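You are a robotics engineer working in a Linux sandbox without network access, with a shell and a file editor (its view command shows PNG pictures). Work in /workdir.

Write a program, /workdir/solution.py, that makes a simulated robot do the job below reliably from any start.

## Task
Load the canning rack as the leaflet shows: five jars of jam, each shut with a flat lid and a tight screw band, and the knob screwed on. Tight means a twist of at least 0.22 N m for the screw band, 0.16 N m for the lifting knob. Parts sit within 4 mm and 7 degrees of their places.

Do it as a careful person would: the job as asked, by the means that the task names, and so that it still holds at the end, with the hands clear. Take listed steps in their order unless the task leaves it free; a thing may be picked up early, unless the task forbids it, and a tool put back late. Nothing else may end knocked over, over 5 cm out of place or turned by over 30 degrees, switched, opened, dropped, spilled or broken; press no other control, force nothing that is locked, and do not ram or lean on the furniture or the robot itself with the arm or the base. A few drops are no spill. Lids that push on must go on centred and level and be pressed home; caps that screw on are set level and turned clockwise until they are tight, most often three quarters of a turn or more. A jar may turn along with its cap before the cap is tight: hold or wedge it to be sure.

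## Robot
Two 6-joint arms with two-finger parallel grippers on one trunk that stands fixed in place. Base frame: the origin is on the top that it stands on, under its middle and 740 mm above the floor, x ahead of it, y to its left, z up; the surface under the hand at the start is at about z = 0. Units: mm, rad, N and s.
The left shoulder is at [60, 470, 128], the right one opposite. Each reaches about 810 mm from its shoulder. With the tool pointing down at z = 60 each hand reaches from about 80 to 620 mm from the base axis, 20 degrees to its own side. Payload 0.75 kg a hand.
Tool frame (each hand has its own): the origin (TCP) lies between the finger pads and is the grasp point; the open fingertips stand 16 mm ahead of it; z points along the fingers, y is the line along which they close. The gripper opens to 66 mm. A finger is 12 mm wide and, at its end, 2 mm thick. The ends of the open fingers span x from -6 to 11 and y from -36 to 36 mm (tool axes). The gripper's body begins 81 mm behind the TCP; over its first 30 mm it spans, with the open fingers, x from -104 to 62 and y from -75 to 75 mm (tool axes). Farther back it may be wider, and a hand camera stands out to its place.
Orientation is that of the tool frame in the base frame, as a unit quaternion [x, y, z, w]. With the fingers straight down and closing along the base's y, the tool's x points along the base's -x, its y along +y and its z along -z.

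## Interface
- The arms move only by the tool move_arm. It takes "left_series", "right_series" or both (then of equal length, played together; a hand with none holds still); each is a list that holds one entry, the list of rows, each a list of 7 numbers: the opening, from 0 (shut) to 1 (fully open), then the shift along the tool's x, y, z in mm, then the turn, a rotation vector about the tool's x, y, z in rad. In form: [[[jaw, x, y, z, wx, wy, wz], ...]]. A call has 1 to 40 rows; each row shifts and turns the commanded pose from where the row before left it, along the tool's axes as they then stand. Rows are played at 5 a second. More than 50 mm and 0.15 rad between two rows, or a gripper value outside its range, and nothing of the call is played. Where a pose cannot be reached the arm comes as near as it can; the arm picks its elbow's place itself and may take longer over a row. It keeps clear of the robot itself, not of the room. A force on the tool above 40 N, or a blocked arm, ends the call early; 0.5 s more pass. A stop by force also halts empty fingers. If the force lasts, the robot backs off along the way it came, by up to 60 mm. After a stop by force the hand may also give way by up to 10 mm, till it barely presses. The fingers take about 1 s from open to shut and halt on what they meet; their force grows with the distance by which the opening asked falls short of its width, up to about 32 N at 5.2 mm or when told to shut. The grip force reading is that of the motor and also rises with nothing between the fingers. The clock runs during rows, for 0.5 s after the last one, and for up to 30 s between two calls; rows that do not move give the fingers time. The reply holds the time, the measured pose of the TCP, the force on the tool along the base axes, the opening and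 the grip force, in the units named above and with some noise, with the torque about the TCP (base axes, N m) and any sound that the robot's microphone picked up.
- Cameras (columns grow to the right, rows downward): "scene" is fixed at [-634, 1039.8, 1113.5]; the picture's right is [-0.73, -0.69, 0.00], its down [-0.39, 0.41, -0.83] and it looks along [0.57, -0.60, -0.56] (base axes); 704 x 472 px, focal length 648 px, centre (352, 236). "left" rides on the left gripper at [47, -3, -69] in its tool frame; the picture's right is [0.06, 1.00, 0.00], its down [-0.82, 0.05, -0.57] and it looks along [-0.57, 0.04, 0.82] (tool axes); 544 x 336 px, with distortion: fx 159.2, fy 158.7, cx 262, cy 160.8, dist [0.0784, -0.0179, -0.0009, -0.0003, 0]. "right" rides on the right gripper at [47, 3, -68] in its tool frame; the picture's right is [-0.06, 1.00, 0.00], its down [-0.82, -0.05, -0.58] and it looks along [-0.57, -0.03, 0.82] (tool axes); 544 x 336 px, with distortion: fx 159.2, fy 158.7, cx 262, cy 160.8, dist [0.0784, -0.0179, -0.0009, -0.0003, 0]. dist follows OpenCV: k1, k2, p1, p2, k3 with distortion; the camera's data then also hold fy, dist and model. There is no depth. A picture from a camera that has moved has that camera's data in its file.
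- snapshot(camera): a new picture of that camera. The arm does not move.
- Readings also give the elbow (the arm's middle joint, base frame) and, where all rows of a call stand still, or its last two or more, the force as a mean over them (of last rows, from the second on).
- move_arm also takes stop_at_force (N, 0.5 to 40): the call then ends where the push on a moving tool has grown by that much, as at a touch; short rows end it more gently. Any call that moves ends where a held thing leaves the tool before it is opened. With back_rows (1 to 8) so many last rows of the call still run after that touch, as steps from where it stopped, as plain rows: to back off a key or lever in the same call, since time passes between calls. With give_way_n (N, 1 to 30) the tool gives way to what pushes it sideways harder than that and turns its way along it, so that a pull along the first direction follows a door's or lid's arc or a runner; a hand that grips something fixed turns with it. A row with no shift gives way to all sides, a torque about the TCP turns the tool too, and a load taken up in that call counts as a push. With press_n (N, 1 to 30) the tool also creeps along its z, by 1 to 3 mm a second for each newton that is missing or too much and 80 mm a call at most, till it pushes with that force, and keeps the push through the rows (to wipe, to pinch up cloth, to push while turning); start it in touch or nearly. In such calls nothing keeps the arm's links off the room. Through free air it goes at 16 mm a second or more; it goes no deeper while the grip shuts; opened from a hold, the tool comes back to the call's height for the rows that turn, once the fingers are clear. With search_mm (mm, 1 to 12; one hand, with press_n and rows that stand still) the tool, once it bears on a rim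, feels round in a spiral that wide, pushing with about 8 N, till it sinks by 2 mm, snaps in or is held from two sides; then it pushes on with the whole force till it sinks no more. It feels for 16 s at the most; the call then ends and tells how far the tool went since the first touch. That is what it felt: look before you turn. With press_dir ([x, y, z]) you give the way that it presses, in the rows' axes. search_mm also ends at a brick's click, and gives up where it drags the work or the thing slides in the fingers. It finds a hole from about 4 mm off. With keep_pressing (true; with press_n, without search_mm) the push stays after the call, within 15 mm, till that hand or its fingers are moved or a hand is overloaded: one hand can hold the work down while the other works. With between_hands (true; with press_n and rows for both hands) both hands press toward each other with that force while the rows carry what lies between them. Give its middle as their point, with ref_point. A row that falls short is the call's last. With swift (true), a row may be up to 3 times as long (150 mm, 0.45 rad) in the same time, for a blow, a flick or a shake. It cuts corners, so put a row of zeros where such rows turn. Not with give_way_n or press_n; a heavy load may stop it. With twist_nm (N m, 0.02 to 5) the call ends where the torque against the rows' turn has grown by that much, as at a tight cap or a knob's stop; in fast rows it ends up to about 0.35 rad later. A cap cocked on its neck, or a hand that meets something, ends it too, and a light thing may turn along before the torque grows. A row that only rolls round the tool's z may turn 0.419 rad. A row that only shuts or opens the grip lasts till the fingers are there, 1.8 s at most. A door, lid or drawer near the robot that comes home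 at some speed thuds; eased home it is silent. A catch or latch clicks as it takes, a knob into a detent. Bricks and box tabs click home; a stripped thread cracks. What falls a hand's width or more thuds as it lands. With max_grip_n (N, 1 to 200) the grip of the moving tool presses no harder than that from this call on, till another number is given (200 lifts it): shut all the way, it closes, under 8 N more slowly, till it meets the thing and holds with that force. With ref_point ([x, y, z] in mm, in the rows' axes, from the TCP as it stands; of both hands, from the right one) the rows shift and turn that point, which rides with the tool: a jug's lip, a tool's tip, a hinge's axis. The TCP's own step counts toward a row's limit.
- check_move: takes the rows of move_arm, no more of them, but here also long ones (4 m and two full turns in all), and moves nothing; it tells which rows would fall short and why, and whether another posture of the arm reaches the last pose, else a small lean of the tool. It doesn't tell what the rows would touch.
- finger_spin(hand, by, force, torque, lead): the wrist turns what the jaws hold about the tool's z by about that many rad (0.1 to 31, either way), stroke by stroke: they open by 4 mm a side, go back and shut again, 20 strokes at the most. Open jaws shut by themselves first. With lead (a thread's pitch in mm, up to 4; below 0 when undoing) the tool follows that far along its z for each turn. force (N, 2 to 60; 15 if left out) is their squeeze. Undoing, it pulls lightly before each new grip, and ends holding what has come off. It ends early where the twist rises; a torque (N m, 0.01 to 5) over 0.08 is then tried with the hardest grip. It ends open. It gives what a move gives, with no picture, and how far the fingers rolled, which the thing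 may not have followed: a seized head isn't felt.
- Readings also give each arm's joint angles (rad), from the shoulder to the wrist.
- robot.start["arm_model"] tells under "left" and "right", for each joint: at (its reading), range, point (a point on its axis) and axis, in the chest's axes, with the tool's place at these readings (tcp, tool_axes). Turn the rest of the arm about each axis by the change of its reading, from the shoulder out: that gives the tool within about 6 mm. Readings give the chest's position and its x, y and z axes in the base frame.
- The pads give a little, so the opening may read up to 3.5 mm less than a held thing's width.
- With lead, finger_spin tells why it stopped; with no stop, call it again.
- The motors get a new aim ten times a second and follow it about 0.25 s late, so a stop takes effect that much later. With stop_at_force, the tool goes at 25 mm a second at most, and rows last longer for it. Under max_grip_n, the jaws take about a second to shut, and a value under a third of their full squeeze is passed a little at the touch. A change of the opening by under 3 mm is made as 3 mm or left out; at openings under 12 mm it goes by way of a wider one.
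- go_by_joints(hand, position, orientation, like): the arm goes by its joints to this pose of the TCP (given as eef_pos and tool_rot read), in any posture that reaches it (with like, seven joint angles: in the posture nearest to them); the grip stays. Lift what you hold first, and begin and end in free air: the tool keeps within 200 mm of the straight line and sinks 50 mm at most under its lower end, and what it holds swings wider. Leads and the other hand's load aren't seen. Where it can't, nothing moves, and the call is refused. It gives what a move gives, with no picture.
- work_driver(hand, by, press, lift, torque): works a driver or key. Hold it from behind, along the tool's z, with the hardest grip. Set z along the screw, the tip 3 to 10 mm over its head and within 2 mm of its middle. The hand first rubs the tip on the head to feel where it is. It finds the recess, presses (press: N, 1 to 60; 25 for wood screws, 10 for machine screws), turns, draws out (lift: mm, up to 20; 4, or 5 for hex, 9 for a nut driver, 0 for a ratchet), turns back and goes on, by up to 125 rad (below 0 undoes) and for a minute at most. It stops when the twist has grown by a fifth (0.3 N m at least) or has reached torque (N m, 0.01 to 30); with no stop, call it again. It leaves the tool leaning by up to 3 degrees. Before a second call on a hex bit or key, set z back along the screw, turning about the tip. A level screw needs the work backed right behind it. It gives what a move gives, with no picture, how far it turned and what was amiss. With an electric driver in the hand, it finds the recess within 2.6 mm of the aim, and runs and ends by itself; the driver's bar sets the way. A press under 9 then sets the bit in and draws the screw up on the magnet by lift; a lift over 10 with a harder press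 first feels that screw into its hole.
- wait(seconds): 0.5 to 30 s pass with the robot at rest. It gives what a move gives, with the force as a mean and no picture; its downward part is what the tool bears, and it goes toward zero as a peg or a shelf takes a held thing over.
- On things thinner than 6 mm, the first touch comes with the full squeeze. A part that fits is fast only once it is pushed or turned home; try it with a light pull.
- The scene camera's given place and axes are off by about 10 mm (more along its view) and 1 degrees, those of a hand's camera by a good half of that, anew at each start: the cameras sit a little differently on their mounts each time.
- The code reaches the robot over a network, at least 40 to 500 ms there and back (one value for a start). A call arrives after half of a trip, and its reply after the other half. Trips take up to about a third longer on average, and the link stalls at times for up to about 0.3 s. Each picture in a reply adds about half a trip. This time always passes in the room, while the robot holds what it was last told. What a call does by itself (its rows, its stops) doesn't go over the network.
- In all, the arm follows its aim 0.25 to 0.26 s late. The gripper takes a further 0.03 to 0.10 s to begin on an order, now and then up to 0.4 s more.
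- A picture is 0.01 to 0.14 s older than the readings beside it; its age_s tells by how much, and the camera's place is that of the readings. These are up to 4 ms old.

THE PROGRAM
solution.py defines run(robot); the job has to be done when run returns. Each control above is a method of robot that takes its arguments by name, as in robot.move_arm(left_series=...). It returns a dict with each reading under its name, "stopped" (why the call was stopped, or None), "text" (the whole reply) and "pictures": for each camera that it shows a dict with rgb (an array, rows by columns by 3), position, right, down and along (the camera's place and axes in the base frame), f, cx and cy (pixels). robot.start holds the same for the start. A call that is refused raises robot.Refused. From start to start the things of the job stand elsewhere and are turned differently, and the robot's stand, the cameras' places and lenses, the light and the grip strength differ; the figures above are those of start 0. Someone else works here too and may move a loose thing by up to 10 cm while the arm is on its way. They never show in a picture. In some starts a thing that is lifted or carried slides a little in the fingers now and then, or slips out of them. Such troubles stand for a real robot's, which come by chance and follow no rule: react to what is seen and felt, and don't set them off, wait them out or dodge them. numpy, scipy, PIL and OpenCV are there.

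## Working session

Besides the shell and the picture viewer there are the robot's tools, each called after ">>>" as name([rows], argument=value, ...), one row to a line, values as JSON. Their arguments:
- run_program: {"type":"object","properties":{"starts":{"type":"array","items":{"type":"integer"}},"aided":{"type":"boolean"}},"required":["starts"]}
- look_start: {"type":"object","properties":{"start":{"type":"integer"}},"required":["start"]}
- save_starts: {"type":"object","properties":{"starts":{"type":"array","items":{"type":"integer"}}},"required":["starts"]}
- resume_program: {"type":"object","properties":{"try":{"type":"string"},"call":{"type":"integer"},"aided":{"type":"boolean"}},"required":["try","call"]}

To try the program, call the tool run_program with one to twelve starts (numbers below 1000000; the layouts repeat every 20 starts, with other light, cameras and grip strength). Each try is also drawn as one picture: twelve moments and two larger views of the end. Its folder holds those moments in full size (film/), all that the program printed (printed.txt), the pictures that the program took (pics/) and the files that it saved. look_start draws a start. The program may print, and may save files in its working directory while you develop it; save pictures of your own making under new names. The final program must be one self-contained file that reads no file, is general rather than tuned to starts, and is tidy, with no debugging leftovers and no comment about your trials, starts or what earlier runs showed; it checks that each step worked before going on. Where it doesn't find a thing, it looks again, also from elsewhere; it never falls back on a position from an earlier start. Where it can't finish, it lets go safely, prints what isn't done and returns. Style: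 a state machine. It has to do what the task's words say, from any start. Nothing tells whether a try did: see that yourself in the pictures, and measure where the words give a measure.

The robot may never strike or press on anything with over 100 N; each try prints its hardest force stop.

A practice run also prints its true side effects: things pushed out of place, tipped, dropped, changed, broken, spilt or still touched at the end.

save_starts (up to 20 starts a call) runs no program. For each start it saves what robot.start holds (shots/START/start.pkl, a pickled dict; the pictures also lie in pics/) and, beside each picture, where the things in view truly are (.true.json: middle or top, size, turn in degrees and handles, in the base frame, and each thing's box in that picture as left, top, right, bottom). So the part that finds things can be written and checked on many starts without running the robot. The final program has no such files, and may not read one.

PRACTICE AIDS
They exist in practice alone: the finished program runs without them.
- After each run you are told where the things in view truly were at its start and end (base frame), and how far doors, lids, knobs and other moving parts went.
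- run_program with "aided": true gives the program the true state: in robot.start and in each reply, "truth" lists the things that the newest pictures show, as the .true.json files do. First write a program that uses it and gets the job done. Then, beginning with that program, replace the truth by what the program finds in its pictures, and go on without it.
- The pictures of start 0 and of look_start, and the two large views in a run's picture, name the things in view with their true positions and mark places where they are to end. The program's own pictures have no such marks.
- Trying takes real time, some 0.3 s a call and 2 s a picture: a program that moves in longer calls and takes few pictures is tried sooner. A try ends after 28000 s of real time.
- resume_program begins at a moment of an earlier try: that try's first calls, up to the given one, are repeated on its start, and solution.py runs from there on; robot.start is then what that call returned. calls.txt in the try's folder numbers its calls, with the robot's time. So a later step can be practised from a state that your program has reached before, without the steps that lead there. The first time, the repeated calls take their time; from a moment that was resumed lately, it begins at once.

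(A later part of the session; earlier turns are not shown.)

```bash
cd /workdir; ls; ls dev; wc -l dev/p*.py
```

```text
dev
pics
runs
shots
solution.py
start0
v
__pycache__
bias.py
build.py
core.py
data.py
dettest.py
dims.py
exp.py
finger.pkl
fingerba.py
fric.py
geo.py
harness.py
kin.py
kinfit.pkl
kinfit.py
kinobs.pkl
lagdata.py
lagfit.py
lib0.py
mounts.pkl
offsets.pkl
old_job.txt
p1_base.py
p2_arm.py
p3_view.py
p4_things.py
p5_hand.py
p6_job.py
rack0.py
rack1.py
rack2.py
rackposes.pkl
racks.pkl
rec.py
sheet.py
vis0.py
  110 dev/p1_base.py
  211 dev/p2_arm.py
  271 dev/p3_view.py
  149 dev/p4_things.py
  129 dev/p5_hand.py
  568 dev/p6_job.py
 1438 total
```

```bash
cd /workdir/dev; cat p1_base.py p2_arm.py
```

```text
from collections import Counter, namedtuple
from copy import copy
from functools import cached_property

import cv2
import numpy as np
from scipy import ndimage
from scipy.optimize import least_squares
from scipy.spatial import cKDTree
from scipy.spatial.transform import Rotation

# ---------------------------------------------------------------- geometry (mm, rad)

UP = np.array([0.0, 0.0, 1.0])


def unit(v):
    v = np.asarray(v, float)
    return v / (np.linalg.norm(v, axis=-1, keepdims=True) + 1e-12)


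def rot(v):
    """The rotation matrix of a rotation vector."""
    return cv2.Rodrigues(np.asarray(v, float).reshape(3, 1))[0]


def rotvec(m):
    return Rotation.from_matrix(m).as_rotvec()


def frame(rotation=None, origin=(0.0, 0.0, 0.0)):
    pose = np.eye(4)
    if rotation is not None:
        pose[:3, :3] = rotation
    pose[:3, 3] = origin
    return pose


def inv(pose):
    return frame(pose[:3, :3].T, -pose[:3, :3].T @ pose[:3, 3])


def apply(pose, points):
    return np.asarray(points, float) @ pose[:3, :3].T + pose[:3, 3]


def shifted(pose, by):
    return frame(pose[:3, :3], pose[:3, 3] + by)


def raised(pose, by):
    return shifted(pose, UP * by)


def nudged(pose, x):
    """The pose shifted by x[:3] and turned about its own origin by x[3:], in the outer axes."""
    return frame(rot(x[3:]) @ pose[:3, :3], pose[:3, 3] + x[:3])


def difference(pose, other):
    """The x for which nudged(other, x) is pose."""
    return np.r_[pose[:3, 3] - other[:3, 3], rotvec(pose[:3, :3] @ other[:3, :3].T)]


def swing(a, b):
    """The shortest rotation that takes direction a to direction b."""
    a, b = unit(a), unit(b)
    axis = np.cross(a, b)
    return rot(unit(axis) * np.arctan2(np.linalg.norm(axis), a @ b))


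def angle(a, b):
    return float(np.arccos(np.clip(unit(a) @ unit(b), -1, 1)))


def apart(a, b):
    """The level distance between two poses."""
    return float(np.linalg.norm(a[:2, 3] - b[:2, 3]))


def upright(pose):
    return frame(swing(pose[:3, 2], UP) @ pose[:3, :3], pose[:3, 3])


def wrap(a):
    return (a + np.pi) % (2 * np.pi) - np.pi


def heading_of(v):
    return float(np.arctan2(v[1], v[0]))


def level(a):
    """The level unit vector of a heading."""
    return np.array([np.cos(a), np.sin(a), 0.0])


def hand_axes(heading, lean=0.0):
    """Tool axes with the fingers down, the camera facing the heading and the fingers leant toward it."""
    return rot(UP * heading) @ rot([0, -lean, 0]) @ np.diag([-1.0, 1.0, -1.0])


def reaching(axes, point, place):
    """The tool's pose with these axes that has its own point at the place."""
    return frame(axes, place - axes @ point)


class Trouble(Exception):
    """A step did not work."""

# ---------------------------------------------------------------- the arms

JOINTS = [0, 1, 3, 4, 5, 6]
FULL_OPENING = 66.0
WEIGHTS = np.array([1, 1, 1, 200, 200, 200.0])
TRUST = np.array([0.004, 0.004, 0.004, 0.55, 0.55, 0.55])  # of the tool's readings, against those of the joints
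STIFFNESS = np.array([43, 265, 227, 10.4, 37, 10.4])  # of the joints, N m per rad


class Arm:
    """One arm. Poses are true ones: the joint readings plus offsets that the pictures give."""

    def __init__(self, robot, side):
        self.robot, self.side = robot, side
        model = robot.start["arm_model"][side]
        chest = np.array(robot.start["chest position"])
        self.rest = np.array(model["at"])[JOINTS]
        self.limits = np.array(model["range"])[JOINTS]
        self.pivots = np.array(model["point"])[JOINTS] + chest
        self.axes = unit(np.array(model["axis"])[JOINTS])
        self.tool = frame(rot(rotvec(np.array(model["tool_axes"]).T)), np.array(model["tcp"]) + chest)
        self.shoulder = self.pivots[1]
        self.roll_sign = np.sign(self.axes[5] @ self.tool[:3, 2])
        self.offsets = np.zeros(6)
        self.jaw = 1.0
        self.read(robot.start)
        self.aim = self.q + self.lag(self.q).mean(0)

    # ---- kinematics

    def forward(self, q):
        """The tool's pose and Jacobian at these joint angles."""
        turn, shift = np.eye(3), np.zeros(3)
        axes, pivots = np.empty((6, 3)), np.empty((6, 3))
        for j in range(6):
            axes[j], pivots[j] = turn @ self.axes[j], turn @ self.pivots[j] + shift
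            turn = turn @ rot(self.axes[j] * (q[j] - self.rest[j]))
            shift = pivots[j] - turn @ self.pivots[j]
        pose = frame(turn, shift) @ self.tool
        return pose, np.vstack([np.cross(axes, pose[:3, 3] - pivots).T, axes.T])

    def solve(self, pose, q):
        """The joint angles near q that give the pose, or None."""
        q = np.array(q, float)
        for _ in range(30):
            now, jacobian = self.forward(q)
            error = difference(pose, now) * WEIGHTS
            if np.linalg.norm(error) < 0.01:
                return q
            jacobian = jacobian * WEIGHTS[:, None]
            step = np.linalg.solve(jacobian.T @ jacobian + 4 * np.eye(6), jacobian.T @ error)
            q += step * min(1.0, 0.4 / (np.abs(step).max() + 1e-9))
        return None

    def wrist(self, pose):
        """The wrist's place, from the shoulder."""
        return pose[:3, 3] - 200 * pose[:3, 2] - self.shoulder

    def allows(self, q, margin):
        return q is not None and bool((np.abs(q - self.offsets - self.limits.mean(1)) < np.ptp(self.limits, axis=1) / 2 - margin).all())

    def posture(self, pose, bend=1):
        """The elbow-up joint angles for a pose, with the wrist bent down (1) or up (-1); None if out of easy reach."""
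        wrist = self.wrist(pose)
        if np.linalg.norm(wrist) > 590 or np.hypot(*wrist[:2]) < 135:
            return None
        q = self.rest * [0, 1, 1, 0, 1, 0]
        q[0] = self.axes[0, 2] * wrap(heading_of(wrist) - heading_of(self.wrist(self.forward(q)[0])))
        q = self.solve(frame(hand_axes(heading_of(wrist)), self.shoulder + wrist - 200 * UP), q)
        if q is None:
            return None
        hanging, jacobian = self.forward(q)
        forearm = jacobian[3:, 3]
        was, now = unit(np.cross(forearm, hanging[:3, 2])), bend * unit(np.cross(forearm, pose[:3, 2]))
        q[3] += np.arctan2(np.cross(was, now) @ forearm, was @ now)
        q[4] = bend * angle(forearm, pose[:3, 2])
        q[5] = wrap(q[5] + self.roll_sign * difference(pose, self.forward(q)[0])[3:] @ pose[:3, 2])
        q = self.solve(pose, q)
        return q if self.allows(q, 0.08) else None

    def lag(self, q):
        """How far each joint's aim lies from the joint while it moves up (row 0) or down (row 1)."""
        far = np.hypot(*self.wrist(self.forward(q)[0])[:2]) - 238
        return 1e-3 * np.array([[2.3, -0.7 - 0.018 * far, -1.0, 3.3, 4.3, 2.5],
                                [-2.3, -14.0 - 0.081 * far, -16.0, -3.3, -3.5, -2.5]])

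    # ---- readings

    def read(self, reply):
        self.reply = reply
        q = np.array(reply[self.side + "_joint angles"])[JOINTS]
        told = frame(Rotation.from_quat(reply[self.side + "_tool_rot"]).as_matrix(), reply[self.side + "_eef_pos"])
        pose, jacobian = self.forward(q)
        weighted = jacobian.T * TRUST ** 2
        self.q = q + np.linalg.solve(weighted @ jacobian + np.eye(6), weighted @ difference(told, pose))
        self.width = float(reply[self.side + "_width"])
        self.twist = float(-told[:3, 2] @ reply[self.side + "_moment"])

    @property
    def pose(self):
        return self.forward(self.q + self.offsets)[0]

    # ---- rows

    def still(self, count):
        return [[self.jaw, 0, 0, 0, 0, 0, 0]] * count

    def steer(self, aim):
        """The rows that take the joints' aim there."""
        start, rows = self.forward(self.aim)[0], []
        gap = difference(self.forward(aim)[0], start)
        count = int(max(1, np.ceil(np.linalg.norm(gap[:3]) / 49), np.ceil(np.linalg.norm(gap[3:]) / 0.148)))
        for i in range(count):
            leg = inv(nudged(start, gap * i / count)) @ nudged(start, gap * (i + 1) / count)
            rows.append([self.jaw, *leg[:3, 3], *rotvec(leg[:3, :3])])
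        self.aim = aim
        return rows

    def roll(self, by, step=0.4):
        """The rows that turn the last joint alone, clockwise for the hand."""
        count = int(np.ceil(abs(by) / step))
        self.aim = self.aim + [0, 0, 0, 0, 0, self.roll_sign * by]
        return [[self.jaw, 0, 0, 0, 0, 0, by / count]] * count

    def bear(self, weight):
        """The rows that make the tool, where it stands, press down with this force; 0 eases it."""
        yields = -self.forward(self.q + self.offsets)[1][2] * weight / 1000 / STIFFNESS
        up, down = self.lag(self.q)
        return self.steer(self.q + yields + (up + down) / 2 + np.clip(yields / 0.004, -1, 1) * (up - down) / 2)

    def play(self, rows, **options):
        """Plays the rows; tells whether the arm went all the way."""
        for first in range(0, len(rows), 40):
            series = [[[float(v) for v in row] for row in rows[first:first + 40]]]
            self.read(self.robot.move_arm(**{self.side + "_series": series}, **options))
            if self.reply["stopped"]:
                break
        if self.reply["stopped"] or np.abs(self.aim - self.q).max() > 0.13:
            up, down = self.q + self.lag(self.q)
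            self.aim = np.clip(self.q, down, up)
            return False
        return True

    def set_jaw(self, width, **options):
        self.jaw = float(np.clip(width / FULL_OPENING, 0, 1))
        self.play(self.still(3), **options)

    # ---- moves

    def track(self, poses, step):
        """Joint readings, one set a row, along straight lines through the poses."""
        q, here, track = self.q + self.offsets, self.pose, []
        for pose, stride in zip(poses, np.broadcast_to(step, len(poses))):
            gap = difference(pose, here)
            count = int(max(1, np.ceil(np.linalg.norm(gap[:3]) / stride), np.ceil(np.linalg.norm(gap[3:]) / 0.12)))
            for i in range(1, count + 1):
                q = self.solve(nudged(here, gap * i / count), q)
                if not self.allows(q, 0):
                    raise Trouble(f"the {self.side} arm can't reach {np.round(pose[:3, 3])}")
                track.append(q - self.offsets)
            here = pose
        return track

    def move(self, *poses, step=30.0, free=True, settle=2):
        """Straight lines through the poses, aiming each joint ahead by its sag and friction.

        In free air, what the joints then lag by corrects the aim, and a move that ends early is trouble.
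        """
        rows, start, q, way = [], self.q, self.q, np.zeros(6)
        for goal in self.track(poses, step):
            moves = np.abs(goal - q) > 5e-4
            way, q = np.where(moves, np.sign(goal - q), way), np.where(moves, goal, q)
            up, down = q + self.lag(q)
            rows += self.steer(np.where(way > 0, up, np.where(way < 0, down, np.clip(self.aim, down, up))))
        if not self.play(rows + self.still(settle)) and free:
            raise Trouble(f"the {self.side} arm stopped on its way: {self.reply['stopped'] or 'it fell short'}")
        if free and settle:
            up, down = self.q + self.lag(self.q)
            slid = (way != 0) & ((np.abs(self.q - start) > 8e-4) | ((q - self.q) * way > 0))
            self.aim = np.where(slid, self.aim + 0.85 * (np.where(way > 0, up, down) - self.aim), self.aim)

    def travel(self, pose, step=45.0):
        """To a far pose in free air, by an even change of the joints at an even height."""
        goal = self.posture(pose)
        if goal is None:
            raise Trouble(f"the {self.side} arm can't reach {np.round(pose[:3, 3])}")
        start, low, high = self.q + self.offsets, self.pose[2, 3], pose[2, 3]
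        way = [self.forward(start + (goal - start) * t)[0] for t in np.linspace(0, 1, 9)[1:]]
        for t, stop in zip(np.linspace(0, 1, 9)[1:], way):
            stop[2, 3] = low + (high - low) * t
        gaps = [difference(b, a) for a, b in zip([self.pose] + way, way)]
        size = max(max(np.linalg.norm(g[:3]) / step, np.linalg.norm(g[3:]) / 0.12) for g in gaps)
        self.move(*(way if size > 0.6 else way[1::2] if size > 0.25 else way[-1:]), step=step)

    def swing_to(self, q):
        """By the joints to another posture, in free air."""
        aim = q - self.offsets + self.lag(q).mean(0)
        pose = self.forward(aim)[0]
        self.read(self.robot.go_by_joints(hand=self.side, position=pose[:3, 3].tolist(), like=np.insert(aim, 2, 0).tolist(),
                                          orientation=Rotation.from_matrix(pose[:3, :3]).as_quat().tolist()))
        self.aim = aim
        if np.abs(aim - self.q).max() > 0.13:
            self.aim = self.q
            raise Trouble(f"the {self.side} arm didn't get into its posture")

    def settle_at(self, pose, within=0.7, step=15.0):
        """Moves to the pose and takes out what is left of the error."""
        for _ in range(3):
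            self.move(pose, step=step)
            if np.linalg.norm(difference(pose, self.pose) * [1, 1, 0.6, 60, 60, 30]) < within:
                break
```

```bash
cd /workdir/dev; cat p5_hand.py; cat harness.py exp.py rec.py build.py; cat ../solution.py
```

```text
# ---------------------------------------------------------------- a hand with its camera

OFFSET_SPREAD = np.radians([1.3, 0.5, 0.5, 3.0, 2.2, 2.5])


def box(*spans):
    return np.stack(np.meshgrid(*[np.linspace(a, b, int(np.ceil((b - a) / 12)) + 1) for a, b in spans]), -1).reshape(-1, 3)


def gripper_points(width):
    """Points of the gripper in the tool frame: fingers, rail, bracket, camera and wrist."""
    fingers = [(x, side * (width / 2 + y), 16 - h) for h in range(0, 97, 6) for side in (1, -1)
               for x in np.linspace(max(-2.3 - 0.365 * h, -28), min(7.5 + 0.2 * h, 20), 3 + h // 16)
               for y in (0.1 * h, min(2 + 0.44 * h, 34))]
    return np.vstack([fingers, box((-28, 22), (-75, 75), (-108, -81)), box((-106, -20), (-25, 25), (-140, -94)),
                      box((30, 62), (-16, 16), (-88, -57)), box((-28, 28), (-35, 35), (-230, -108))])


class Hand(Arm):
    """An arm with its camera, and the pose in the tool frame of what it holds."""

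    def __init__(self, robot, side):
        super().__init__(robot, side)
        self.nominal = inv(self.tool) @ camera_pose(robot.start["pictures"][side])
        self.mount = self.nominal
        self.kind, self.held = None, None

    def look(self):
        picture = self.robot.snapshot(camera=self.side)["pictures"][self.side]
        exact = self.solve(camera_pose(picture) @ inv(self.nominal), self.q)
        self.q = self.q if exact is None else exact
        return View(picture, self.pose, self.mount, self.width)

    def bearing(self, point):
        return heading_of(point - self.shoulder)

    def within_reach(self, pose):
        """The pose, with the fingers leant away from the shoulder as far as the reach needs; or None."""
        axis = np.cross(level(self.bearing(pose[:3, 3])), UP)
        for lean in (0, 0.06, 0.12, 0.2, 0.3, 0.4, 0.5, -0.1, -0.2):
            leant = nudged(pose, np.r_[0, 0, 0, lean * axis])
            if self.posture(leant) is not None:
                return leant
        return None

    def above(self, pose, height):
        """The pose at this height, within reach."""
        high = self.within_reach(raised(pose, height - pose[2, 3]))
        if high is None:
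            raise Trouble(f"the {self.side} arm can't get above {np.round(pose[:3, 3])}")
        return high

    def rise(self, height):
        if self.pose[2, 3] < height - 12:
            self.move(self.above(self.pose, height), settle=0)

    def fly(self, pose, height):
        """Up to the height, across, and down to the pose if that is lower."""
        self.rise(height)
        self.travel(self.above(pose, max(height, pose[2, 3])))
        if pose[2, 3] < height - 1:
            self.move(pose)

    def lower(self, pose, entry):
        """Down to a pose whose last stretch is a fit, lining up on the way; gives the height that is left."""
        self.move(raised(pose, entry + 15))
        for height in (7.0, 5.0, 3.5, 2.5):
            self.move(raised(pose, entry + height), step=10)
            if apart(self.pose, pose) < 0.5:
                break
        print('    over', height, difference(self.pose, raised(pose, entry + height))[:3])  #dbg
        self.move(raised(pose, -1), step=5, free=False)
        print('    down', difference(self.pose, pose), self.reply[self.side + '_contact_force'])  #dbg
        return self.pose[2, 3] - pose[2, 3]

    def grip(self, width, force=200):
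        """Shuts the fingers on a thing of this width."""
        self.set_jaw(0, max_grip_n=force)
        if not -6 < self.width - width < 3:
            raise Trouble(f"the {self.side} fingers shut to {self.width:.0f} mm on a thing of {width:.0f} mm")

    def let_go(self):
        """Eases the arm and opens the fingers."""
        rows = self.bear(0) + self.still(1)
        self.jaw, self.kind = 1.0, None
        self.play(rows + self.still(3))

    def holds(self):
        return self.kind is not None and -6 < self.width - self.kind.width < 3

    def check_hold(self, view):
        """Measures how the thing sits in the fingers, and leaves it out of the view."""
        if not self.holds():
            raise Trouble(f"the {self.kind.name} slipped out of the fingers")
        own = copy(view)
        own.tool = np.eye(4)
        for spread in ([1.5, 0.5, 1.5, 0.015, 0.06], [5, 0.5, 5, 0.03, 0.2]):
            held, quality = fit_thing(self.kind, [own], self.held, spread)
            print('    held', held[:3, 3].round(1), held[:3, 2], '%.2f' % quality, 'was', self.held[:3, 3].round(1), self.held[:3, 2])  #dbg
            if quality > 0.65:
                self.held = held
                break
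        view.hide(view.tool @ self.held, self.kind.width / 2 + 2, self.kind.height)


def find_offsets(hands, sightings):
    """Sets the arms' joint offsets from (hand, joint readings, rack in the tool frame) of a rack at rest.

    Gives the rack's pose and the worst misfit in mm.
    """
    hand, q, seen = sightings[-1]
    rough = hand.forward(q)[0] @ seen
    start = frame(rot(UP * heading_of(rough[:3, 0])), rough[:3, 3] * [1, 1, 0])

    def rack(x):
        return nudged(start, np.r_[x[12:14], 0, 0, 0, x[14]])

    def misfit(x):
        offsets = dict(zip(hands, x[:12].reshape(2, 6)))
        return np.concatenate([difference(hand.forward(q + offsets[hand])[0] @ seen, rack(x)) * [1, 1, 1, 250, 250, 250]
                               for hand, q, seen in sightings])

    x = np.zeros(15)
    for scale in (20, 3, 0.5):
        x = fit(misfit, x, np.r_[OFFSET_SPREAD, OFFSET_SPREAD, 60, 60, 0.3], scale)
    for hand, offsets in zip(hands, x[:12].reshape(2, 6)):
        hand.offsets = offsets
    return rack(x), float(np.abs(misfit(x)).max())
"""dev only: runs a Job with checkpoints; resumes from a checkpoint"""
import sys,pickle,traceback,time,os,json; sys.path.insert(0,'/workdir/dev')
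import core
from core import *
from rec import Recorder
np.set_printoptions(precision=2,suppress=True,linewidth=200)
KINDS={k.name:k for k in (JAR,LID,BAND,KNOB)}
class P(pickle.Pickler):
    def persistent_id(s,o):
        if isinstance(o,Recorder): return 'robot'
        if isinstance(o,Kind): return o.name
def save(job,state,robot):
    os.makedirs('ck',exist_ok=True); P(open('ck/%03d.pkl'%robot.n,'wb')).dump((job,state.__name__ if state else None))
def load(path,robot):
    class U(pickle.Unpickler):
        def persistent_load(s,i): return robot if i=='robot' else KINDS[i]
    job,name=U(open(path,'rb')).load()
    if robot is not None: robot.n=int(os.path.basename(path)[:-4])
    return job,name
def loop(job,state,robot,stop=None):
    try:
        while state:
            save(job,state,robot); print('[%d] %s'%(robot.n,state.__name__),job.kind.name if job.kind else '',job.slots.index(job.slot) if job.slot in job.slots else '','t=%.0f'%max(h.reply['time'] for h in job.hands.values()),flush=True)
            if stop and stop(job,state): break
            robot.tag=state.__name__
            try: state=state()
            except (Trouble,robot.Refused) as t: robot.tag='recover'; state=job.recover(t)
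        save(job,state,robot); print('[%d] end'%robot.n,[s.stage for s in job.slots],job.post.stage)
    except Exception: traceback.print_exc(file=sys.stdout)
    finally: robot.save()
from harness import *
def tr(robot,near):
    s=''; y={}
    for t in sorted(robot.truth or [],key=lambda t:t['name']):
        m=np.array(t['centre'])
        if (np.linalg.norm(m[:2]-near[:2])<25 or 'rack' in t['name']) and 'lid' not in t['name']: s+=' %s %s y%d t%d'%(t['name'][-4:],m.astype(int),t['yaw'],t['tilt']); y[t['name'][-3:]]=t['yaw']
    return s+(' rel %d'%((y['jar']-y['and'])%360) if 'jar' in y and 'and' in y else '')
def end(robot):
    robot.save(); print('\n'*3+' '*2000)
import pickle, zlib, numpy as np
class Recorder:
    """wraps the robot; logs calls; pictures are kept in the pickle"""
    def __init__(s,robot,keep_truth=True):
        s._r=robot; s.start=robot.start; s.Refused=robot.Refused; s.log=[('start',{},robot.start)]; s.tag=None; s.truth=robot.start.get('truth'); s.n=0
    def __getattr__(s,name):
        f=getattr(s._r,name)
        def g(**k):
            s.n+=1
            r=f(**k); s.log.append((name,dict(k,tag=s.tag),r))
            if r.get('truth') is not None: s.truth=r['truth']
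            return r
        return g
    def save(s,path='rec.pkl'): pickle.dump(s.log,open(path,'wb'))
def shots(path):
    """[(tag, side, picture, last move reply, truth)]"""
    log=pickle.load(open(path,'rb')); last=log[0][2]; out=[]
    for n,k,r in log[1:]:
        if n=='snapshot': out.append((k['tag'],k['camera'],r['pictures'][k['camera']],last,r.get('truth')))
        elif 'time' in r: last=r
    return log[0][2],out
import glob,sys
def core(): return ''.join(open(f).read() for f in sorted(glob.glob('/workdir/dev/p[0-9]_*.py')))
if __name__=='__main__':
    open('/workdir/dev/core.py','w').write(core())
    if len(sys.argv)>1 and sys.argv[1]=='final':
        head=open('/workdir/dev/head.txt').read()
        open('/workdir/solution.py','w').write(head+''.join(l for l in core().splitlines(True) if not l.rstrip().endswith('#dbg')))
import sys; sys.path.insert(0,'/workdir/dev')
from exp import *
def run(robot):
    robot=Recorder(robot); job=Job(robot)
    loop(job,job.fit_cameras,robot,lambda j,s: j.kind is KNOB and s.__name__=='place')
    print('\n'*3+' '*2000)
```

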